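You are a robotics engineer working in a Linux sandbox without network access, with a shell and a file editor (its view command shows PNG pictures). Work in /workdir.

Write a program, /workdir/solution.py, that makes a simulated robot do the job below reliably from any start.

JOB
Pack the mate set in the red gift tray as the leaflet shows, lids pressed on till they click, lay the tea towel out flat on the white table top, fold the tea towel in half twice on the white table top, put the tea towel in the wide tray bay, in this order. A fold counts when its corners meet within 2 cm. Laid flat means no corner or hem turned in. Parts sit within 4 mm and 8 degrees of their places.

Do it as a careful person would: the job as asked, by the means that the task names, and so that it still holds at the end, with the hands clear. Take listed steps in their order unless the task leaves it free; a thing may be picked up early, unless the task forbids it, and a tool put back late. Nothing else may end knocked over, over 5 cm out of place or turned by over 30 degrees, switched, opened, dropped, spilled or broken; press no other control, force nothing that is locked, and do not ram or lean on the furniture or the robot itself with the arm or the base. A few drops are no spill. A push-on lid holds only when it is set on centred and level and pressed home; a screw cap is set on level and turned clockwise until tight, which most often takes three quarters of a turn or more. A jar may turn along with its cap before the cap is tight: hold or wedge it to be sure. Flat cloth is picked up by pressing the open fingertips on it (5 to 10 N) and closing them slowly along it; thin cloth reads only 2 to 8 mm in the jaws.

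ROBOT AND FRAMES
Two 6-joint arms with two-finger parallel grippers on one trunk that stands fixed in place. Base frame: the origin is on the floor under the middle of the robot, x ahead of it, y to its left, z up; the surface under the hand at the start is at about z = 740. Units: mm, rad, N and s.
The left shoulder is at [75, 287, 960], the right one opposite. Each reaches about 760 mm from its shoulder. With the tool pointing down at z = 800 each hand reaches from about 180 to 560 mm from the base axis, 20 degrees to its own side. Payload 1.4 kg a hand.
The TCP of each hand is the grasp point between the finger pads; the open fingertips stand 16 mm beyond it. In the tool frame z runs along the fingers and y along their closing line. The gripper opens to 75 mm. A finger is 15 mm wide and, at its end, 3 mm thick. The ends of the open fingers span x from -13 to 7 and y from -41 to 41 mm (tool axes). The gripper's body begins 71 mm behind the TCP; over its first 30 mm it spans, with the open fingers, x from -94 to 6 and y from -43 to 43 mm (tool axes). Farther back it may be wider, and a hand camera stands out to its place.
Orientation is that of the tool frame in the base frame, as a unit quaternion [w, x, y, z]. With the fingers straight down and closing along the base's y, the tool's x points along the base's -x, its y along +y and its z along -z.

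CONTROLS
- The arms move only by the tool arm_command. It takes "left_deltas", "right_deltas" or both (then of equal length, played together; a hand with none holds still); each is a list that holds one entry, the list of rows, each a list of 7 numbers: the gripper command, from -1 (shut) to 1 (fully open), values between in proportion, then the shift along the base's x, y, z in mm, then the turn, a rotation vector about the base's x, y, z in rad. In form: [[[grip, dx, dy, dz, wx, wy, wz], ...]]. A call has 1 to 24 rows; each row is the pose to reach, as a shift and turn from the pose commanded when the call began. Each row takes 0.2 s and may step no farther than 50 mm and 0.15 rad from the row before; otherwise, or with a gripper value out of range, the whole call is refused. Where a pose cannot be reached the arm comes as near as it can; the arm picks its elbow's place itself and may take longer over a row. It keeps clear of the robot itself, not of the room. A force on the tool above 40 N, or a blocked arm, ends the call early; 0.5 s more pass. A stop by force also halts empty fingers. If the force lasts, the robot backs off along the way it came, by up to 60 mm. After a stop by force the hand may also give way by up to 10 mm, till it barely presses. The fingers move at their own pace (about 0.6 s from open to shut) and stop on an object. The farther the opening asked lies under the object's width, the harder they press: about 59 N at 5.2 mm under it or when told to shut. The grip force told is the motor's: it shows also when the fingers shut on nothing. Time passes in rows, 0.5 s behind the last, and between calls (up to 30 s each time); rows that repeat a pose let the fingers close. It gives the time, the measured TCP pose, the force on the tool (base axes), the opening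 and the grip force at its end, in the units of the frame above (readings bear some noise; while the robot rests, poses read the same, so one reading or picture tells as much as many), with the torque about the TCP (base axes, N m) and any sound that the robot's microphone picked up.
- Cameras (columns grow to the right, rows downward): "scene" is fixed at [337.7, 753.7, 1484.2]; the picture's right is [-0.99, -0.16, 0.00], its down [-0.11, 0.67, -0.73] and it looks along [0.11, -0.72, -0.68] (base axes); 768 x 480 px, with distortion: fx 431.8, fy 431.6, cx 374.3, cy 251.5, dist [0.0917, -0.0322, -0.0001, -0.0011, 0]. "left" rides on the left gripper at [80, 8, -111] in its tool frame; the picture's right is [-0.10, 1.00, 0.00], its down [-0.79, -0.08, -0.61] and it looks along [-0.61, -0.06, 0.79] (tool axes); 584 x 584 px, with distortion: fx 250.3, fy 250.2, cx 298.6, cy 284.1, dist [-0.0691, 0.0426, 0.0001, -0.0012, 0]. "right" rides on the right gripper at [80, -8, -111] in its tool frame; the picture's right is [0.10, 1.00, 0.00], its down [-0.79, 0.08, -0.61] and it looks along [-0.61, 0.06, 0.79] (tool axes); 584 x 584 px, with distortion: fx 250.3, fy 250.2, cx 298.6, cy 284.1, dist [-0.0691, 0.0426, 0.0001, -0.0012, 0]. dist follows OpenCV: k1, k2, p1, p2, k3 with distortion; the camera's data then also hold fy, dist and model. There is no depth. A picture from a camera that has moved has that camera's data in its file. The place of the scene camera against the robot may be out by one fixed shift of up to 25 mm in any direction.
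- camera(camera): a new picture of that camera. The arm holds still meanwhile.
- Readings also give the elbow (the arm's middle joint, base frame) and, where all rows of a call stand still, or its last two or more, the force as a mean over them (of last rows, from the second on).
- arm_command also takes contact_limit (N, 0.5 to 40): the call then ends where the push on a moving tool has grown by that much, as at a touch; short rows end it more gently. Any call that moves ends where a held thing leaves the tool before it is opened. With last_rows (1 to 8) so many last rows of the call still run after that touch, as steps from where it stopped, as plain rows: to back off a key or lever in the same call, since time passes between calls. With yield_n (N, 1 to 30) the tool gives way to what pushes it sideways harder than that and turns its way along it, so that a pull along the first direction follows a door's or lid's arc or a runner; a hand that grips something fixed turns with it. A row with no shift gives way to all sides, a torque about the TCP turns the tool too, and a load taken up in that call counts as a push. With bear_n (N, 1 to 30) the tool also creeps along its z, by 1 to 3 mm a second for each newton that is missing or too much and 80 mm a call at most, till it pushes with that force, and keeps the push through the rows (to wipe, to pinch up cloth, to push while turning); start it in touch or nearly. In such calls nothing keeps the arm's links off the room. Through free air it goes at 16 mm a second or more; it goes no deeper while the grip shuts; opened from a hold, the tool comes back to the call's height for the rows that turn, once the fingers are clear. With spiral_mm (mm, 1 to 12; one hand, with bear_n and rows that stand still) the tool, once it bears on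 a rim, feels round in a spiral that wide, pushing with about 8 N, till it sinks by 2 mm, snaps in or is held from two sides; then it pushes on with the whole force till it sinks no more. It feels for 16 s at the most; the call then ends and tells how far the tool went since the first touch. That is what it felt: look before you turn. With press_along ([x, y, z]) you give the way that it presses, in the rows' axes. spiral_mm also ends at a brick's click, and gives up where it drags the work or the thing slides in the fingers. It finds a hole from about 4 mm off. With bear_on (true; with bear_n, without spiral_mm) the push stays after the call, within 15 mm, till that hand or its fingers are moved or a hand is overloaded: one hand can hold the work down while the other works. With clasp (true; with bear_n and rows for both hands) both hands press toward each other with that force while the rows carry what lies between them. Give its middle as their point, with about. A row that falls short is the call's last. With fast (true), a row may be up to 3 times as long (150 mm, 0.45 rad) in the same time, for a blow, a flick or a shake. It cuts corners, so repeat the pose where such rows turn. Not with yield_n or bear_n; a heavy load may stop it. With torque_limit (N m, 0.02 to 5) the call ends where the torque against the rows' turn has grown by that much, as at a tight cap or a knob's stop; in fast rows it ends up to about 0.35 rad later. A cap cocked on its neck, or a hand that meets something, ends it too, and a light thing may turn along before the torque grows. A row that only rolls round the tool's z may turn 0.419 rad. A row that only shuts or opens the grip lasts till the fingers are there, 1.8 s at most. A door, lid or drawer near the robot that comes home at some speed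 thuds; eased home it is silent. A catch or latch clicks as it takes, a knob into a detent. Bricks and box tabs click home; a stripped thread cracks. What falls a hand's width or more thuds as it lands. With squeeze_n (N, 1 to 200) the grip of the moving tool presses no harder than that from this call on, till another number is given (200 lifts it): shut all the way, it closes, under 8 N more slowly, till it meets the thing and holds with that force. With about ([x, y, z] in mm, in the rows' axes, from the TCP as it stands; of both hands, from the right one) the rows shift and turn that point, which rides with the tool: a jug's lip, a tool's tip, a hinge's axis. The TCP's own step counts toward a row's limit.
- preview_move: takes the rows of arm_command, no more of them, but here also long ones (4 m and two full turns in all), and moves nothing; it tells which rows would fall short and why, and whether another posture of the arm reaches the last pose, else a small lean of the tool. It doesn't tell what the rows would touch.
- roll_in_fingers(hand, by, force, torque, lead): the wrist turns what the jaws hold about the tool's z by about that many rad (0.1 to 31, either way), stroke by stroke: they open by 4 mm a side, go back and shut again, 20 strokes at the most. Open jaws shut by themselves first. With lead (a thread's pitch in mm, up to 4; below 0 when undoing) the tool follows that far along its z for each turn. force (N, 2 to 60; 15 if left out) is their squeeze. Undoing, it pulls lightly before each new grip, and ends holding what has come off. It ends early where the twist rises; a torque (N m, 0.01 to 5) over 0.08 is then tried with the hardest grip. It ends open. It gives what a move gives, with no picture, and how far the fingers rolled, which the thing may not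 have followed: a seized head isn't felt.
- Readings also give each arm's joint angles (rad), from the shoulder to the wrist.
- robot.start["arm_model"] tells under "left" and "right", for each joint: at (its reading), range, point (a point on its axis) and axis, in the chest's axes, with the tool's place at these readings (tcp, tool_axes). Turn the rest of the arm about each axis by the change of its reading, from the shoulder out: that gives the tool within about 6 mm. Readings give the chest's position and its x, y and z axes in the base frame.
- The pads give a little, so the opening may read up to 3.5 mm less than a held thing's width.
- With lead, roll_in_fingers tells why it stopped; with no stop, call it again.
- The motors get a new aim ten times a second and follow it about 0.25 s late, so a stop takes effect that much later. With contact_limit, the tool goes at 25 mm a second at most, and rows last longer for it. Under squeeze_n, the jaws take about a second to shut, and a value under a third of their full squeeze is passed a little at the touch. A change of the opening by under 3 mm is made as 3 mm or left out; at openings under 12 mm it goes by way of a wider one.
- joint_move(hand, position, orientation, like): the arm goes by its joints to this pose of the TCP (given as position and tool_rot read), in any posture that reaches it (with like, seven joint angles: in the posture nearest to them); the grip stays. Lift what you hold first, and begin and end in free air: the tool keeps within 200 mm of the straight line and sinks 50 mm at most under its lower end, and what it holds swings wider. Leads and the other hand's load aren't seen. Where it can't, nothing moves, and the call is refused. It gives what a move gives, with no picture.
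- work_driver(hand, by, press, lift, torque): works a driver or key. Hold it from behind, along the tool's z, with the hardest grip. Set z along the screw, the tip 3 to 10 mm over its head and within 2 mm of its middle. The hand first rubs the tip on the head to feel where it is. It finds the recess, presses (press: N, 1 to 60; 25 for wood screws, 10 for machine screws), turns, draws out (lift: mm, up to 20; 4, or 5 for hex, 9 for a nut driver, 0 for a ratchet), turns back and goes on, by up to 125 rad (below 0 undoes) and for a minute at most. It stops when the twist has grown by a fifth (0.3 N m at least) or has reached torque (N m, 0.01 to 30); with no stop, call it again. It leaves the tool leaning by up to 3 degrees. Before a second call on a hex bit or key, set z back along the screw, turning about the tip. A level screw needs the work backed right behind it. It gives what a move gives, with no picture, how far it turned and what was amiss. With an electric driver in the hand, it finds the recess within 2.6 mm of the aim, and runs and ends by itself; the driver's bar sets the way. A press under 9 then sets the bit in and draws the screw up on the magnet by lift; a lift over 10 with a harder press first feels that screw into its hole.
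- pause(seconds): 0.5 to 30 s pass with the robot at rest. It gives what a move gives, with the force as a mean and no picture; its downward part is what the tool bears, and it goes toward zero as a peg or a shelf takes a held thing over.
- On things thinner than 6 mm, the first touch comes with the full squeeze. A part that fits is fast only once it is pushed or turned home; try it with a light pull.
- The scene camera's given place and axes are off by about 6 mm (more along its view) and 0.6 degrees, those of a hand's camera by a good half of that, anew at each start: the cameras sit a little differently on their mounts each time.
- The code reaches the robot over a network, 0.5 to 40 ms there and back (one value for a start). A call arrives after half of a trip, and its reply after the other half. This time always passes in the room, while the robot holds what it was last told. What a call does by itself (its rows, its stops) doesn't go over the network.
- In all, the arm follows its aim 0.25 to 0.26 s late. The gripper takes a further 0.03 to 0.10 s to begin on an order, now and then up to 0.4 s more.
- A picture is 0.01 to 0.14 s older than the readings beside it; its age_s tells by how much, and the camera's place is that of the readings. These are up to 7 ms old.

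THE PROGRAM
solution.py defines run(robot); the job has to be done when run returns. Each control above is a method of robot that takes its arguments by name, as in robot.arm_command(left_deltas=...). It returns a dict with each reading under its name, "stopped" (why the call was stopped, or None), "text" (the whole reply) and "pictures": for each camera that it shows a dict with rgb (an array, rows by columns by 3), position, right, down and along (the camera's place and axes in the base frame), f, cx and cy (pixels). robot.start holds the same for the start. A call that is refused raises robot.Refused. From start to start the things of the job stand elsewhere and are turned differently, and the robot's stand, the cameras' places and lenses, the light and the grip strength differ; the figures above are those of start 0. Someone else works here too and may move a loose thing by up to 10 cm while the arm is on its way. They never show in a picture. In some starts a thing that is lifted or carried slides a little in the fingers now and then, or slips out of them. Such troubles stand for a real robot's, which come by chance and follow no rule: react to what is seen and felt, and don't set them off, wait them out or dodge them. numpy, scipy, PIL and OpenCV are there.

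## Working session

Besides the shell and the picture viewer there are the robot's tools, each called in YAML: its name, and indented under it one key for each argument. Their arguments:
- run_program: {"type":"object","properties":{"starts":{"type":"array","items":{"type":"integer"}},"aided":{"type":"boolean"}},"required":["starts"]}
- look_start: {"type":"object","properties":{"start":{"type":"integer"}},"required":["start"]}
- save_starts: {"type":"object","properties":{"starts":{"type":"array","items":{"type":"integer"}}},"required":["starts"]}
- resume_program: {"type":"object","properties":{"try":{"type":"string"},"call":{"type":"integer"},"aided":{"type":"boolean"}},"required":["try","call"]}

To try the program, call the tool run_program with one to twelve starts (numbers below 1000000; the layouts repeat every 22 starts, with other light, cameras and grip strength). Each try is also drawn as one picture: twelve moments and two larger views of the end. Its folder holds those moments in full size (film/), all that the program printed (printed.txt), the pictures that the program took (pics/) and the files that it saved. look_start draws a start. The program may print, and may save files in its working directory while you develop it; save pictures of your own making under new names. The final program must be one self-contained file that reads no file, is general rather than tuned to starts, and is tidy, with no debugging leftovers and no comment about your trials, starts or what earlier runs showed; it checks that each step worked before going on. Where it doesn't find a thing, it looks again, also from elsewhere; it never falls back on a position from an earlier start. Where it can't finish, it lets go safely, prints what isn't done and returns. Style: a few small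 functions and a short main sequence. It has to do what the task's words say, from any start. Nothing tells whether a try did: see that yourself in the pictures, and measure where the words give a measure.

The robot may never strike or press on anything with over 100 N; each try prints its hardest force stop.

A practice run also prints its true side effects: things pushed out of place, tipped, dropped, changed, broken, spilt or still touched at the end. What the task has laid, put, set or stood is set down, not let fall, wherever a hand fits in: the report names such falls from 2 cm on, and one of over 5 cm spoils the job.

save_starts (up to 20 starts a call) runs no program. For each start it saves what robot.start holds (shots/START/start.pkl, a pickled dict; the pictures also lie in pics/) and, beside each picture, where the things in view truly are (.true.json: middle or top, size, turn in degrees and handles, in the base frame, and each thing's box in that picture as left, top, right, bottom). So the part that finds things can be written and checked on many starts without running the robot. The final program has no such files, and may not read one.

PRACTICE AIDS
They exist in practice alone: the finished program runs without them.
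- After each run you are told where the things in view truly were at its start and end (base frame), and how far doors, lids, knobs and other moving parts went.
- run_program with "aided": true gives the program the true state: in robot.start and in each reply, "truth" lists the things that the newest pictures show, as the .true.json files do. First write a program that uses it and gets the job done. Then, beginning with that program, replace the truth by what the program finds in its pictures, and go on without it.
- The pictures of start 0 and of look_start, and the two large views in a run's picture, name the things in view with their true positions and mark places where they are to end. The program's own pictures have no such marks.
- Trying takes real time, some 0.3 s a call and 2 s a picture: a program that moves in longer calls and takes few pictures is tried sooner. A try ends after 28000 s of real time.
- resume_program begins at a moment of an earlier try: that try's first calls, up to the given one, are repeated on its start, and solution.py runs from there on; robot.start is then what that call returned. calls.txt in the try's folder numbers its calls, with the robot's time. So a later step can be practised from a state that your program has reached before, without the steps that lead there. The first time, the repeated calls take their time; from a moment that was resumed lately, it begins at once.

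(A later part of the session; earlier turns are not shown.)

```bash
cd /workdir && sed -n 28,46p src/pack.py; awk '/^  t[0-9]/{t=$1} /^(DONE|RESULT|short|    >>|in_hand|miss)/{print t,$0}' runs/051_start16/log.txt | cut -c1-220 | sed -n '20,75p'
```

```text
    @property
    def right_edge(self):
        """The y at which the right end of the spread towel is to lie."""
        return max(self.tray_edge + 50, -70)

    @property
    def late(self):
        return max(self.left.time, self.right.time) > PATIENCE

    def tops(self, *left_out):
        return np.reshape([placed(pose, HEIGHTS[key[0]] * UP) for key, pose in self.poses.items() if key not in left_out], (-1, 3))

    def seat(self, key, tray=None):
        return joined(tray or self.tray, (at(RINGS[key[1]], SEAT_HEIGHTS[key[0]]), np.eye(3)))

    def look_for(self, view, keys):
        """Notes where these parts are now, as far as the picture shows them. Returns those that it shows."""
        seen = {key: spot(view, *key, *((self.poses[key][0], 130) if key in self.poses else (self.tray[0] + [200, 0, 0], 380)))
t108.0 in_hand [22.2 -5.4 60.9] [0.3 0.1 0.3] [-0.1  0.5  0.1] 0.86
t108.0 miss [ -1.5  -1.9 -12.4] TRUE [ -2.   -1.  -47.5] tilt 7 tray [310.0, -390.0] -90.0
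t109.5 in_hand [22.1 -5.4 61.2] [-0.1  0.   0.2] [ 0.   0.1 -0. ] 0.9
t109.5 miss [-0.6 -0.9  0.8] TRUE [ -1.   -1.  -35.5] tilt 7 tray [310.0, -390.0] -90.0
t114.2 short -2.8484455568365092
t118.6 DONE ('tin', 'orange') TRUE [ 0.   0.  -0.5] tilt 0 tray [310.0, -390.0] -90.0
t128.8 in_hand [-2.4 -1.6 19.5] [-1.4  0.5 -1. ] [-0. -0. -0.] 0.73
t133.3 in_hand [-0.6 -1.2 17.5] [ 1.8  0.4 -2. ] [-0.  0.  0.] 0.86
t133.3 miss [  6.3   1.2 -17.9] TRUE [  6.   1. -32.] tilt 3 tray [310.0, -390.0] -90.0
t134.8 in_hand [-0.1 -1.4 17.1] [ 0.6 -0.2 -0.4] [ 0.  0. -0.] 0.86
t134.8 miss [ 1.9  2.6 -0.6] TRUE [  1.   2. -15.] tilt 3 tray [310.0, -390.0] -90.0
t136.1 in_hand [ 0.5 -1.5 16.2] [ 0.6 -0.1 -0.8] [ 0.  0. -0.] 0.82
t136.1 miss [-0.9 -0.5 -1.1] TRUE [ -2.  -1. -14.] tilt 3 tray [310.0, -390.0] -90.0
t139.6 short -6.276018655682719
t142.0 in_hand [ 8.6 -1.7 10.2] [ 8.1 -0.2 -6. ] [-0.  0.  0.] 0.5
t142.0 miss [-2.2  4.1 -5.8] TRUE [ -3.   4. -20.] tilt 10 tray [310.0, -390.0] -90.0
t143.3 in_hand [ 3.  -2.9 16.3] [ 2.5 -1.4  0. ] [ 0.  0. -0.] 0.43
t143.3 miss [-2.2 -0.2 -2.5] TRUE [ -4.   0. -16.] tilt 10 tray [310.0, -390.0] -90.0
t144.5 in_hand [-2.1 -0.9 20.6] [-2.6  0.6  4.3] [ 0.  0. -0.] 0.43
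t144.5 miss [ 1.5 -1.3 -0.7] TRUE [  0.  -1. -15.] tilt 10 tray [310.0, -390.0] -90.0
t148.0 short -6.097286293709317
t150.4 in_hand [ 0.6 -1.3 18.1] [0.1 0.2 1.8] [0. 0. 0.] 0.55
t150.4 miss [ 2.   2.2 -6.9] TRUE [  1.   2. -21.] tilt 9 tray [310.0, -390.0] -90.0
t151.7 in_hand [ 7.9 -3.8 11.6] [ 7.4 -2.3 -4.6] [-0.  0. -0.] 0.44
t151.7 miss [-3.3  3.  -5.5] TRUE [ -4.   3. -19.] tilt 8 tray [310.0, -390.0] -90.0
t153.0 in_hand [-4.1 -0.5 20.7] [-4.6  1.   4.4] [ 0.  0. -0.] 0.26
t153.0 miss [ 1.8 -1.9  1.7] TRUE [  1.  -2. -12.] tilt 10 tray [310.0, -390.0] -90.0
t154.2 in_hand [-1.8 -1.1 20. ] [-2.3  0.4  3.7] [ 0. -0.  0.] 0.44
t154.2 miss [-0.3  0.2  0.9] TRUE [ -1.   0. -13.] tilt 10 tray [310.0, -390.0] -90.0
t157.7 short -5.190713753281102
t160.2 in_hand [ 0.6 -1.6 17.6] [ 0.1 -0.1  1.3] [ 0. -0.  0.] 0.54
t160.2 miss [ 1.6  0.5 -5.8] TRUE [  0.   0. -20.] tilt 9 tray [310.0, -390.0] -90.0
t163.6 short -0.7990499028695695
t165.9 in_hand [-4.3 -1.2 21.5] [-4.8  0.3  5.3] [ 0. -0.  0.] 0.37
t165.9 miss [ 6.4  5.5 -8.7] TRUE [  4.   5. -22.] tilt 9 tray [310.0, -390.0] -90.0
t167.3 in_hand [ 7.1 -4.9 13.4] [ 6.7 -3.4 -2.8] [0. 0. 0.] 0.32
t167.3 miss [-5.3  1.3 -4.6] TRUE [ -6.   1. -18.] tilt 8 tray [310.0, -390.0] -90.0
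t168.7 in_hand [-4.  -1.  21.3] [-4.5  0.5  5.1] [ 0. -0.  0.] 0.38
t168.7 miss [ 1.6 -0.5  1.6] TRUE [  0.   0. -12.] tilt 9 tray [310.0, -390.0] -90.0
t172.2 short -5.864383394593119
t173.5 RESULT not home ('lid', 'green') 54.2
t178.9     >> ['heard: snap']
t179.9     >> ['stopped in row 3 (right hand): the force on the tool passed its limit at 42 N (the readings are from after the']
t183.9     >> ['stopped in row 6 (right hand): the arm was blocked; the commanded pose is now the measured one']
t249.8 RESULT NOT DONE the green lid is not packed
```

```bash
cd /workdir && awk '/^  t[0-9]/{t=$1} /^(DONE|RESULT|short|    >>|tray_in|look_for|PIC)/{print t,$0}' runs/051_start18/log.txt | cut -c1-200 | tail -60
```

```text
t201.8 PIC 57 right over lid orange
t205.2 PIC 58 right over lid orange
t205.2 tray_in [ 360.  -438.6  743.2] [-0.5 -0.1  4.9] 0.78
t206.4 PIC 59 right over lid orange
t206.4 tray_in [ 358.8 -438.9  743.7] [-0.4  0.   4.7] 0.84
t207.7 PIC 60 right over lid orange
t207.7 tray_in [ 359.2 -440.6  742.9] [-0.7 -0.3  4.8] 0.81
t211.1     >> ["right hand out of reach, approached as far as the arm can: row 10 (row 10: the arm would meet the robot's body"]
t211.1 short -16.78057556284159
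t216.8 PIC 61 right over lid orange
t216.8 tray_in [ 361.  -439.   742.3] [-2.7 -1.8  7. ] 0.41
t218.3 PIC 62 right over lid orange
t218.3 tray_in [ 370.9 -449.2  743.9] [-0.6  0.2  5.9] 0.76
t219.9 PIC 63 right over lid orange
t219.9 tray_in [ 369.  -452.2  743.8] [-0.4 -0.   6. ] 0.81
t221.2 PIC 64 right over lid orange
t221.2 tray_in [ 369.4 -453.5  742.4] [-0.7 -0.2  6.3] 0.77
t224.3     >> ["right hand out of reach, approached as far as the arm can: row 11 (row 11: the arm would meet the robot's body"]
t224.3 short -19.764334897320055
t228.6 PIC 65 right over lid orange
t228.6 tray_in [ 369.  -453.4  742.5] [-0.6 -0.2  6.3] 0.78
t230.1 PIC 66 right over lid orange
t230.1 tray_in [ 369.3 -453.6  742.4] [-0.8 -0.2  6.2] 0.76
t233.2     >> ["right hand out of reach, approached as far as the arm can: row 11 (row 11: the arm would meet the robot's body"]
t233.2 short -24.468466117441494
t234.5 RESULT not home ('lid', 'orange') 53.4
t243.1     >> ['stopped in row 3 (right hand): the arm was blocked (hand on something outside); the commanded pose is now the ']
t247.1     >> ['stopped in row 7 (right hand): the arm was blocked (hand on something outside); the commanded pose is now the ']
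t252.0 PIC 67 right over lid orange
t252.0 look_for {('lid', 'orange'): array([ 612.6, -572.8,  746.1])}
t256.0 PIC 68 right hover lid orange
t256.0 look_for {('cup', 'cup'): array([ 643.3, -477.8,  750.1]), ('lid', 'orange'): None}
t262.1 PIC 69 right hover lid orange
t262.1 look_for {('lid', 'orange'): None}
t264.8 PIC 70 right hover lid orange
t264.8 look_for {('lid', 'orange'): None}
t267.1 PIC 71 right hover lid orange
t267.1 look_for {('lid', 'orange'): array([ 614.6, -564.3,  744.7])}
t271.0 PIC 72 right hover lid orange
t271.0 look_for {('cup', 'cup'): array([ 644.3, -477.2,  749.9]), ('lid', 'orange'): array([ 617.6, -584.5,  756. ])}
t275.1 PIC 73 right hover lid orange
t275.1 look_for {('cup', 'cup'): array([ 644.1, -474.8,  750.4]), ('lid', 'orange'): array([ 616.2, -583.7,  757.9])}
t279.0 PIC 74 right at lid orange
t279.0 look_for {('lid', 'orange'): array([ 627.4, -603.1,  753.8])}
t286.5 PIC 75 right at lid orange
t286.5 look_for {('lid', 'orange'): None}
t289.3 PIC 76 right at lid orange
t289.3 look_for {('lid', 'orange'): None}
t291.6 PIC 77 right at lid orange
t291.6 look_for {('lid', 'orange'): None}
t294.4 PIC 78 right at lid orange
t294.4 look_for {('lid', 'orange'): array([ 609. , -572.8,  746.6])}
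t298.4 PIC 79 right hover lid orange
t298.4 look_for {('cup', 'cup'): array([ 641.6, -476.2,  750.1]), ('lid', 'orange'): None}
t307.4 PIC 80 right hover lid orange
t307.4 look_for {('lid', 'orange'): array([ 615. , -571.6,  746.1])}
t311.2 PIC 81 right hover lid orange
t311.2 look_for {('cup', 'cup'): array([ 643. , -476.2,  750.1]), ('lid', 'orange'): None}
t315.3 RESULT NOT DONE the orange lid is not packed
t318.3 PIC 82 right end
```

```bash
cd /workdir && awk '/^PIC/ && /lid green/ {f=1} f' runs/051_start16/log.txt | cut -c1-230 | head -120
```

```text
PIC 34 right hover lid green
look_for {('lid', 'green'): array([ 531.6, -155.3,  746. ]), ('cup', 'cup'): None}
  t124.0 r235 r n3 [ 527.8 -154.6  787.4] e [ 0.6 -0.9  1. ] [-0.1 -0.1  0.2] F [-6.7 -2.4  0.4] op 72.2  
PIC 35 right at lid green
look_for {('lid', 'green'): array([ 532. , -154.9,  745.5])}
  t125.8 r238 r n3 [ 527.7 -154.   765.9] e [ 1.6 -0.1  0.1] [-0.  -0.1  0.2] F [ 0.4 -1.1  1. ] op 72.2  
PIC 36 right at lid green
look_for {('lid', 'green'): array([ 532.3, -154.5,  745.2])}
  t127.1 r242 r n2 [ 527.9 -153.8  765.7] e [-0.1  0.5 -2.1] [ 0.1 -0.1 -0. ] F [-2.8 -0.7 -0.1] op 72.2  
  t128.8 r243 r n5 [ 527.9 -153.3  763.5] e [0.6 0.4 1.9] [0.1 0.  0. ] F [0.8 0.1 0.7] op 55.4  
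PIC 37 right shut lid green
in_hand [-2.4 -1.6 19.5] [-1.4  0.5 -1. ] [-0. -0. -0.] 0.73
  t130.3 r247 r n4 [ 528.5 -153.2  870. ] e [-2.4 -0.9 -2.5] [-0.   0.9  0. ] F [7.9 1.5 0.8] op 54.9  
  t133.3 r251 r n12 [ 393.1 -466.5  870. ] e [-3.3  1.   0.7] [-0.7 -0.5 -0.1] F [-2.   1.7 -0.6] op 54.9  
PIC 38 right over lid green
in_hand [-0.6 -1.2 17.5] [ 1.8  0.4 -2. ] [-0.  0.  0.] 0.86
tray_in [ 305.2 -382.7  737.4] [-0.7 -0.1 -0.4] 0.79
miss [  6.3   1.2 -17.9] TRUE [  6.   1. -32.] tilt 3 tray [310.0, -390.0] -90.0
  t134.8 r255 r n3 [ 396.1 -464.2  852.9] e [-0.2 -1.4  0.1] [0.2 0.1 0.2] F [-0.7  0.4  0.5] op 54.9  
PIC 39 right over lid green
in_hand [-0.1 -1.4 17.1] [ 0.6 -0.2 -0.4] [ 0.  0. -0.] 0.86
tray_in [ 305.7 -381.3  736.9] [-0.9 -0.1 -0.3] 0.76
miss [ 1.9  2.6 -0.6] TRUE [  1.   2. -15.] tilt 3 tray [310.0, -390.0] -90.0
  t136.1 r259 r n2 [ 397.5 -462.5  852.3] e [1.5 0.  0.9] [-0.2  0.1 -0.1] F [ 0.6 -0.6 -0.8] op 54.7  
PIC 40 right over lid green
in_hand [ 0.5 -1.5 16.2] [ 0.6 -0.1 -0.8] [ 0.  0. -0.] 0.82
tray_in [ 305.8 -381.9  737.3] [-0.9 -0.3 -0.2] 0.85
miss [-0.9 -0.5 -1.1] TRUE [ -2.  -1. -14.] tilt 3 tray [310.0, -390.0] -90.0
  t139.6 r265 r n13 [ 398.  -463.2  838.3] e [-3.9 -4.3 -6.2] [-1.5  1.9  0.2] F [ 1.3  0.8 27.4] op 54.6  
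short -6.276018655682719
  t140.9 r267 r n4 [ 394.1 -467.5  832.1] e [ 4.6 -1.   9.4] [-0.1 -1.3 -0.2] F [-0.7  0.7  4.7] op 54.6  
  t142.0 r269 r n3 [ 398.7 -468.5  861.2] e [ 1.  -0.5 -1.9] [-0.1  0.1 -0. ] F [ 1.7 -1.1 -1.7] op 54.6  
PIC 41 right over lid green
in_hand [ 8.6 -1.7 10.2] [ 8.1 -0.2 -6. ] [-0.  0.  0.] 0.5
tray_in [ 305.8 -382.5  738.4] [-0.6 -0.6 -0.4] 0.77
miss [-2.2  4.1 -5.8] TRUE [ -3.   4. -20.] tilt 10 tray [310.0, -390.0] -90.0
  t143.3 r272 r n2 [ 397.  -464.7  853.4] e [ 2.9 -0.4  0.9] [-0.2 -0.3  0.2] F [ 2.7 -0.8 -0.4] op 54.6  
PIC 42 right over lid green
in_hand [ 3.  -2.9 16.3] [ 2.5 -1.4  0. ] [ 0.  0. -0.] 0.43
tray_in [ 305.6 -383.3  737.4] [-0.9 -0.2 -0.6] 0.82
miss [-2.2 -0.2 -2.5] TRUE [ -4.   0. -16.] tilt 10 tray [310.0, -390.0] -90.0
  t144.5 r275 r n2 [ 397.5 -465.1  852.1] e [-2.   0.8  0.3] [ 0.1  0.3 -0.1] F [0.4 0.4 0.4] op 54.6  
PIC 43 right over lid green
in_hand [-2.1 -0.9 20.6] [-2.6  0.6  4.3] [ 0.  0. -0.] 0.43
tray_in [ 305.  -383.   737.1] [-0.7 -0.3 -0.5] 0.85
miss [ 1.5 -1.3 -0.7] TRUE [  0.  -1. -15.] tilt 10 tray [310.0, -390.0] -90.0
  t148.0 r281 r n13 [ 396.8 -465.3  837.7] e [-5.7 -2.3 -6. ] [-1.4  1.9  0.2] F [ 0.4  2.8 27.3] op 54.6  
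short -6.097286293709317
  t149.3 r283 r n4 [ 391.1 -467.6  831.7] e [ 4.8  0.8 10.7] [ 0.2 -1.6 -0. ] F [ 0.5 -0.1  3.3] op 54.6  
  t150.4 r285 r n3 [ 396.  -466.8  861.2] e [-0.4 -0.4 -1.8] [ 0.2  0.1 -0.2] F [ 0.7  1.  -1.3] op 54.6  
PIC 44 right over lid green
in_hand [ 0.6 -1.3 18.1] [0.1 0.2 1.8] [0. 0. 0.] 0.55
tray_in [ 305.5 -383.6  737.5] [-0.9 -0.2 -0.5] 0.83
miss [ 2.   2.2 -6.9] TRUE [  1.   2. -21.] tilt 9 tray [310.0, -390.0] -90.0
  t151.7 r288 r n2 [ 397.3 -465.2  852.4] e [ 2.7 -2.7  4.6] [-0.8 -1.  -0.2] F [0.5 0.7 0.7] op 54.6  
PIC 45 right over lid green
in_hand [ 7.9 -3.8 11.6] [ 7.4 -2.3 -4.6] [-0.  0. -0.] 0.44
tray_in [ 305.3 -383.   736.9] [-0.7 -0.4 -0.5] 0.81
miss [-3.3  3.  -5.5] TRUE [ -4.   3. -19.] tilt 8 tray [310.0, -390.0] -90.0
  t153.0 r291 r n2 [ 396.9 -465.2  851.6] e [-1.4  2.1 -1.7] [0.4 0.4 0.2] F [0.3 0.2 0.9] op 54.6  
PIC 46 right over lid green
in_hand [-4.1 -0.5 20.7] [-4.6  1.   4.4] [ 0.  0. -0.] 0.26
tray_in [ 304.9 -382.5  736.7] [-0.8 -0.3 -0.5] 0.87
miss [ 1.8 -1.9  1.7] TRUE [  1.  -2. -12.] tilt 10 tray [310.0, -390.0] -90.0
  t154.2 r294 r n2 [ 396.7 -464.4  851.5] e [ 1.4  0.3 -0. ] [-0.1  0.1  0.1] F [-0.6  0.8 -1.8] op 54.6  
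PIC 47 right over lid green
in_hand [-1.8 -1.1 20. ] [-2.3  0.4  3.7] [ 0. -0.  0.] 0.44
tray_in [ 305.8 -382.4  737.3] [-0.9 -0.3 -0.3] 0.84
miss [-0.3  0.2  0.9] TRUE [ -1.   0. -13.] tilt 10 tray [310.0, -390.0] -90.0
  t157.7 r300 r n13 [ 397.8 -464.1  838.3] e [-5.3 -2.8 -5.1] [-2.   2.5  0.5] F [ 2.1  1.9 28.7] op 54.6  
short -5.190713753281102
  t159.0 r302 r n4 [ 392.5 -466.9  833.1] e [4.7 2.  8.7] [ 0.1 -1.1 -0. ] F [0.2 0.4 3. ] op 54.6  
  t160.2 r304 r n3 [ 397.2 -464.9  861.2] e [-0.8  0.8 -2.4] [0.3 0.3 0.1] F [-0.2  0.2 -1.4] op 54.6  
PIC 48 right over lid green
in_hand [ 0.6 -1.6 17.6] [ 0.1 -0.1  1.3] [ 0. -0.  0.] 0.54
tray_in [ 305.4 -382.3  738. ] [-0.8 -0.4 -0.2] 0.83
miss [ 1.6  0.5 -5.8] TRUE [  0.   0. -20.] tilt 9 tray [310.0, -390.0] -90.0
  t163.6 r310 r n13 [ 397.5 -464.   838.9] e [-5.6 -3.9 -0.7] [-2.9  2.6  0.7] F [ 2.7  2.3 29.8] op 54.6  
short -0.7990499028695695
  t164.9 r311 r n4 [ 392.  -467.9  838.2] e [ 1.3 -1.4  9.6] [-1.1 -0.5  0.1] F [-0.8  0.2  3.7] op 54.6  
  t165.9 r313 r n2 [ 393.2 -469.3  861.2] e [-0.7  0.5 -0.4] [0.2 0.3 0. ] F [-0.3  0.9 -1.4] op 54.6  
PIC 49 right over lid green
in_hand [-4.3 -1.2 21.5] [-4.8  0.3  5.3] [ 0. -0.  0.] 0.37
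tray_in [ 305.9 -382.8  737.1] [-1.  -0.1 -0.5] 0.77
miss [ 6.4  5.5 -8.7] TRUE [  4.   5. -22.] tilt 9 tray [310.0, -390.0] -90.0
  t167.3 r317 r n3 [ 398.2 -464.1  851.9] e [ 4.2 -1.8  4.1] [-1.  -0.7  0.4] F [ 0.5 -0.2  1.1] op 54.6  
PIC 50 right over lid green
in_hand [ 7.1 -4.9 13.4] [ 6.7 -3.4 -2.8] [0. 0. 0.] 0.32
tray_in [ 305.5 -382.8  736.4] [-0.9 -0.4 -0.6] 0.87
miss [-5.3  1.3 -4.6] TRUE [ -6.   1. -18.] tilt 8 tray [310.0, -390.0] -90.0
  t168.7 r321 r n2 [ 396.8 -464.8  851.4] e [-1.   0.5 -1.7] [ 0.2  0.1 -0. ] F [-1.3  1.6 -0.1] op 54.6  
PIC 51 right over lid green
in_hand [-4.  -1.  21.3] [-4.5  0.5  5.1] [ 0. -0.  0.] 0.38
tray_in [ 305.3 -382.5  736.6] [-0.9 -0.2 -0.7] 0.83
miss [ 1.6 -0.5  1.6] TRUE [  0.   0. -12.] tilt 9 tray [310.0, -390.0] -90.0
  t172.2 r328 r n13 [ 397.1 -464.7  837.4] e [-5.  -2.2 -5.8] [-1.8  1.4  0.8] F [ 1.6 -0.1 26.9] op 54.2  
short -5.864383394593119
  t173.5 r330 r n4 [ 392.  -466.9  831.6] e [ 4.6 -0.2  7.7] [-0.1 -1.2 -0. ] F [-0.6  0.5  0.9] op 54.2  
RESULT not home ('lid', 'green') 54.2
  t174.4 r331 r n2 [ 396.6 -467.1  870. ] e [-1.6  0.3 -3.9] [ 0.3  0.7 -0.1] F [ 0.3  0.8 -3.5] op 54.2  
  t177.8 r336 r n14 [ 528.5 -153.2  785.5] e [-1.8 -0.1 51.3] [ 0.6 -1.8  0.2] F [ 1.   0.4 19.6] op 54.1  
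  t178.9 r339 r n3 [ 528.5 -153.2  785.5] e [ 2.6 -1.  48.2] [ 0.1 -1.3 -0.5] F [-8.5 -0.6 28.6] op 54.2  
    >> ['heard: snap']
  t179.9 r341 r n3 [ 528.5 -153.2  785.5] e [-0.7 -1.  53.7] [-0.7 -0.1 -0.1] F [-0.8  0.2  5.6] op 54.1  stopped in row 3 (right hand): the force on the tool passed its limit at 42 N (the readings are from after the stop); the co
    >> ['stopped in row 3 (right hand): the force on the tool passed its limit at 42 N (the readings are from after the']
  t182.3 r344 r n9 [ 528.5 -153.2  765.5] e [ 0.9 -3.4 68.1] [-0.3 -1.7 -0.4] F [-1.7  0.7 24.4] op 53.8  
  t183.9 r346 r n8 [ 528.5 -153.2  765.5] e [ 0.  -2.8 72.9] [-0.6 -1.8 -0.3] F [0.7 0.6 3.3] op 53.8  stopped in row 6 (right hand): the arm was blocked; the commanded pose is now the measured one
    >> ['stopped in row 6 (right hand): the arm was blocked; the commanded pose is now the measured one']
  t185.2 r348 r n4 [ 528.5 -156.   838.4] e [ 0.7  1.4 -4. ] [ 0.5 -0.   0.1] F [-3.1 -0.5  1. ] op 71.8  
  t186.5 r349 r n4 [ 529.2 -154.6  889.4] e [ 1.2 -0.1 -1. ] [-0.2  0.1 -0.1] F [ 0.2  0.8 -0.5] op 71.8  
  t188.5 r350 r n7 [ 436.3 -294.   970. ] e [-0.6 -2.2  0.2] [-0.2 -0.  -0.3] F [1.5 0.3 0.1] op 71.8  
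PIC 52 right over lid green
look_for {('lid', 'green'): array([ 542.9, -155.3,  745.6])}
  t193.6 r363 r n9 [ 517.6 -163.2  806.6] e [-1.4 -1.2 -4.5] [ 0.1  0.3 -0.5] F [ 0.7  0.1 -0.5] op 71.8  
PIC 53 right hover lid green
look_for {('cup', 'cup'): None, ('lid', 'green'): None}
  t196.5 r371 r n4 [ 516.3 -164.5  801.9] e [-0.2  0.2  0.2] [0. 0. 0.] F [ 0.8  0.1 -0.1] op 71.8  
  t197.9 r374 r n4 [ 516.1 -164.3  857.1] e [ 4.5  2.2 15.5] [ 0.3 -1.2  0.2] F [-7.1 -2.7 -1.5] op 71.8  
  t200.1 r376 r n8 [ 436.3 -294.   970. ] e [  1.    0.9 -11.6] [-0.1  1.2  0. ] F [3.  0.3 0.6] op 71.8  
PIC 54 right hover lid green
```

```bash
cd /workdir && awk '/^PIC/ && /lid orange/ {f=1} f' runs/051_start18/log.txt | cut -c1-250 | head -60
```

```text
PIC 50 right hover lid orange
look_for {('lid', 'orange'): array([ 608.7, -549.8,  749.5]), ('cup', 'cup'): array([ 609.1, -470.2,  750.2])}
  t177.1 r333 r n3 [ 600.1 -553.8  786.4] e [-0.5  3.5 -2.1] [ 0.3  0.1 -0. ] F [-4.7  3.1  0.2] op 71.8  
  t178.0 r334 r n2 [ 600.1 -553.8  786.4] e [ 0.2 -0.7 -1.5] [-0.3 -0.1  0.1] F [-4.4  2.7  1.7] op 71.8  
PIC 51 right at lid orange
look_for {('lid', 'orange'): array([ 606.7, -552.3,  750.7])}
  t179.3 r337 r n3 [ 598.2 -556.2  766.6] e [1.9 0.7 3.4] [-0.4 -0.5 -0. ] F [0.7 0.2 0.6] op 71.8  
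PIC 52 right at lid orange
look_for {('lid', 'orange'): array([ 607.5, -552.9,  750.7])}
  t180.5 r339 r n2 [ 599.1 -556.8  766.7] e [0.5 0.8 0.9] [0.2 0.1 0.1] F [-3.2  2.   0.1] op 71.8  
  t182.2 r342 r n5 [ 599.6 -556.   767.6] e [ 0.3 -0.3  0.1] [ 0.1 -0.2  0. ] F [-2.2  2.   1.8] op 54.6  
PIC 53 right shut lid orange
in_hand [ 6.2 -0.1 17.7] [ 0.1  0.1 -0.2] [-0.  0.  0.] 0.73
  t183.9 r346 r n5 [ 599.2 -556.4  873.9] e [ 3.1 -1.7 -0.2] [-0.2 -0.1  0. ] F [ 4.  -3.  -0.1] op 54.6  
  t187.6 r353 r n16 [ 314.4 -470.4  868. ] e [-3.9  0.8 -1.3] [0.3 0.2 0.1] F [ 0.5 -1.2  0.4] op 54.6  
PIC 54 right over lid orange
in_hand [ 6.3  0.1 17.6] [ 0.1  0.1 -0.1] [-0.  0.  0.] 0.92
tray_in [ 315.7 -395.   742.2] [-0.4 -0.1 -0.2] 0.82
miss [  4.7  -0.4 -10.3] TRUE [  7.  -3. -26.] tilt 1 tray [310.0, -390.0] -90.0
  t189.1 r357 r n3 [ 315.2 -470.1  856.6] e [ 0.1 -0.4  0.2] [-0.3  0.1 -0.3] F [-0.3 -0.7  0.7] op 54.6  
PIC 55 right over lid orange
in_hand [ 6.2  0.  17.6] [-0.1 -0.   0. ] [-0.  0.  0.] 0.94
tray_in [ 315.7 -394.8  742. ] [-0.4 -0.2 -0.2] 0.85
miss [-0.3  0.7 -0.7] TRUE [  3.  -3. -17.] tilt 1 tray [310.0, -390.0] -90.0
  t191.6 r365 r n13 [ 315.2 -469.9  842.4] e [-0.2  1.4  0.9] [0.3 0.2 0.7] F [-0.9  1.9 12.4] op 54.2  
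    >> ["right hand out of reach, approached as far as the arm can: row 8 (row 8: the arm would meet the robot's body; "]
short 0.8967096099909213
  t192.9 r370 r n4 [ 315.1 -468.5  843.4] e [ 46.  -40.1  10.4] [-10.3  -8.5  -1.6] F [-7.9  4.6  1.8] op 54.2  
  t193.9 r373 r n2 [ 361.  -508.6  871.6] e [ 77.7 -53.4  42.3] [-13.8 -16.6  -1.1] F [-1.   1.7  3.3] op 54.2  
  t195.5 r378 r n5 [ 361.  -508.6  871.6] e [-0.4 -2.6 -8. ] [-0.4  0.7 -0.3] F [ 2.1 -1.4 -1.5] op 54.2  
  t197.0 r381 r n5 [ 315.5 -470.5  867.9] e [-1.8  0.6 -1.6] [0.3 0.3 0.2] F [-1.7  1.5  0.8] op 54.2  
PIC 56 right over lid orange
in_hand [ 4.5  4.4 20.2] [-1.7  4.4  2.6] [-0. -0.  0.] 0.27
tray_in [ 292.7 -379.   769.9] [0.1 0.2 1.6] 0.19
  t198.6 r387 r n3 [ 314. -470.  930.] e [-0.1  0.3  2.3] [ 0.2  0.1 -0.2] F [-0.2  0.4 -2.2] op 54.2  
  t201.8 r391 r n13 [ 245.7 -394.8 1030. ] e [-1.2 -2.  -0.6] [-0.  -0.2 -0.2] F [-1.7  0.  -1.1] op 54.2  
PIC 57 right over lid orange
  t205.2 r398 r n13 [ 369.3 -511.5  867.9] e [ 0.4 -0.1 -1.8] [-0.4  0.1 -0.1] F [-0.5 -0.4  0.5] op 54.2  
PIC 58 right over lid orange
in_hand [-2.1  0.7 30.5] [-8.3  0.7 12.9] [0. 0. 0.] 0.32
tray_in [ 360.  -438.6  743.2] [-0.5 -0.1  4.9] 0.78
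miss [-3.5 -1.2 -8.7] TRUE [  0.1  -6.3 -26. ] tilt 10 tray [355.0, -434.0] -85.0
  t206.4 r401 r n2 [ 366.2 -513.1  857.7] e [ 0.1  1.4 -0.6] [0.2 0.2 0.4] F [0.9 0.4 1. ] op 54.2  
PIC 59 right over lid orange
in_hand [-2.  -1.7 25.9] [-8.2 -1.8  8.3] [ 0. -0. -0.] 0.44
tray_in [ 358.8 -438.9  743.7] [-0.4  0.   4.7] 0.84
miss [-1.5 -1.7  0.9] TRUE [  3.1  -8.3 -17. ] tilt 10 tray [355.0, -434.0] -85.0
  t207.7 r404 r n2 [ 365.1 -513.5  858.1] e [ 0.5 -0.3  2.5] [-0.2 -0.5 -0.3] F [ 0.5 -0.6  0.5] op 54.2  
PIC 60 right over lid orange
in_hand [-0.7  0.5 28.9] [-7.   0.4 11.3] [0. 0. 0.] 0.39
tray_in [ 359.2 -440.6  742.9] [-0.7 -0.3  4.8] 0.81
miss [-0.8 -0.7 -3.1] TRUE [  3.1  -5.3 -20. ] tilt 10 tray [355.0, -434.0] -85.0
  t211.1 r411 r n13 [ 365.1 -515.   843.7] e [-12.4  13.  -16.2] [3.2 3.4 1.2] F [-1.3  0.7 20.8] op 53.4  
    >> ["right hand out of reach, approached as far as the arm can: row 10 (row 10: the arm would meet the robot's body"]
short -16.78057556284159
  t212.4 r414 r n4 [ 352.7 -501.9  827.5] e [ 21.6 -18.7  17. ] [-4.8 -4.8 -0.4] F [-6.   5.   6.1] op 53.4  
  t213.6 r416 r n3 [ 374.3 -520.6  861.9] e [  8.2  -6.9 -12. ] [-1.1 -0.7 -0.1] F [-5.1  3.8 -0.6] op 53.4  
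  t214.7 r418 r n3 [ 374.3 -520.6  861.9] e [ 18.  -10.6  17.4] [-3.  -4.1 -0.3] F [-0.8 -0.1 -2. ] op 53.4  
  t215.8 r420 r n3 [ 374.3 -520.6  861.9] e [ 9.6 -5.4  9.3] [-1.5 -2.1  0. ] F [ 1.9 -1.  -0.2] op 53.4  
  t216.8 r421 r n2 [ 374.3 -520.6  861.9] e [0.8 0.3 0.5] [-0.1 -0.   0.3] F [ 1.7 -1.   0.2] op 53.4  
```

```bash
cd /workdir && ls runs/051_start18; grep -n "out of reach" -r runs/051_start18/*.txt | head -3 | cut -c1-700; grep -rh "out of reach" runs/*/log.txt | cut -c1-400 | sed 's/[0-9]\+/N/g' | sort | uniq -c | sort -rn | head -20
```

```text
calls.txt
film
film.png
log.pkl
log.txt
pics
printed.txt
solution.py
runs/051_start18/log.txt:250:    >> ["right hand out of reach, approached as far as the arm can: row 8 (row 8: the arm would meet the robot's body; "]
runs/051_start18/log.txt:278:    >> ["right hand out of reach, approached as far as the arm can: row 10 (row 10: the arm would meet the robot's body"]
runs/051_start18/log.txt:305:    >> ["right hand out of reach, approached as far as the arm can: row 11 (row 11: the arm would meet the robot's body"]
    502     >> ['right hand out of reach, approached as far as the arm can: row N (row N: the arm would meet the other arm; sho']
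    411     >> ['left hand out of reach, approached as far as the arm can: row N (row N: the arm would meet the other arm; shor']
    140     >> ['right hand out of reach, approached as far as the arm can: row N (row N: joint N at its end (N is at the shoul']
     71     >> ["left hand out of reach, approached as far as the arm can: row N (row N: the arm would meet the robot's body; s"]
     60     >> ['right hand out of reach, approached as far as the arm can: row N (row N: joint N at its end (N is at the shoul', 'stopped in row N (left hand): the arm was blocked; the commanded pose is now the measured one']
     30     >> ['left hand out of reach, approached as far as the arm can: row N (row N: joint N at its end (N is at the should']
     29     >> ['left hand out of reach, approached as far as the arm can: row N (row N: the arm would meet the other arm; short by N.N mm and N.N rad)']
     26     >> ["right hand out of reach, approached as far as the arm can: row N (row N: the arm would meet the robot's body; "]
      9     >> ['left hand out of reach, approached as far as the arm can: row N (row N: the arm would meet the other arm; sh']
      5     >> ['right hand out of reach, approached as far as the arm can: row N (row N: joint N at its end (N is at the shoul', 'stopped in row N (left hand): the force on the tool passed its limit at N N (the readings are from after the ']
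      5     >> ["right hand out of reach, approached as far as the arm can: row N (row N: the arm would meet the robot's body"]
      4     >> ['left hand out of reach, approached as far as the arm can: row N (row N: the arm would meet the other arm; short by N.N mm and N.N rad)', 'right hand out of reach, approached as far as the arm can: row N (row N: the arm would meet the other arm; short by N.N mm and N.N rad)']
      4     >> ['left hand out of reach, approached as far as the arm can: row N (row N: the arm would meet the other arm; short by N.N mm and N.N rad)', 'right hand out of reach, approached as far as the arm can: row N (row N: the arm would meet the other arm; short by N.N mm and N.N rad)', 'stops so far: N']
      4     >> ["left hand out of reach, approached as far as the arm can: row N (row N: the arm would meet the robot's body;"]
      3     >> ['right hand out of reach, approached as far as the arm can: row N (row N: the arm would meet the other arm; s']
      2     >> ['right hand out of reach, approached as far as the arm can: row N (row N: joint N at its end (N is at the shoul', 'stopped in row N (right hand): the arm was blocked; the commanded pose is now the measured one']
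      2     >> ['left hand out of reach, approached as far as the arm can: row N (row N: the arm would meet the other arm; short by N.N mm and N.N rad)', 'right hand out of reach, approached as far as the arm can: row N (row N: the arm would meet the other arm; short by N.N mm and N.N rad)', 'stops so far: N', 'stopped in row N (left hand): the arm was blocked (arm near the other arm); the commanded p
      2     >> ['left hand out of reach, approached as far as the arm can: row N (row N: the arm would meet the other arm; shor', 'right hand out of reach, approached as far as the arm can: row N (row N: the arm would meet the other arm; sho']
      1     >> ['right hand out of reach, approached as far as the arm can: row N (row N: the arm would meet the other arm; short by N.N mm and N.N rad)']
      1     >> ['right hand out of reach, approached as far as the arm can: row N (row N: the arm would meet the other arm; short by N.N mm and N.N rad)', 'stops so far: N']
```

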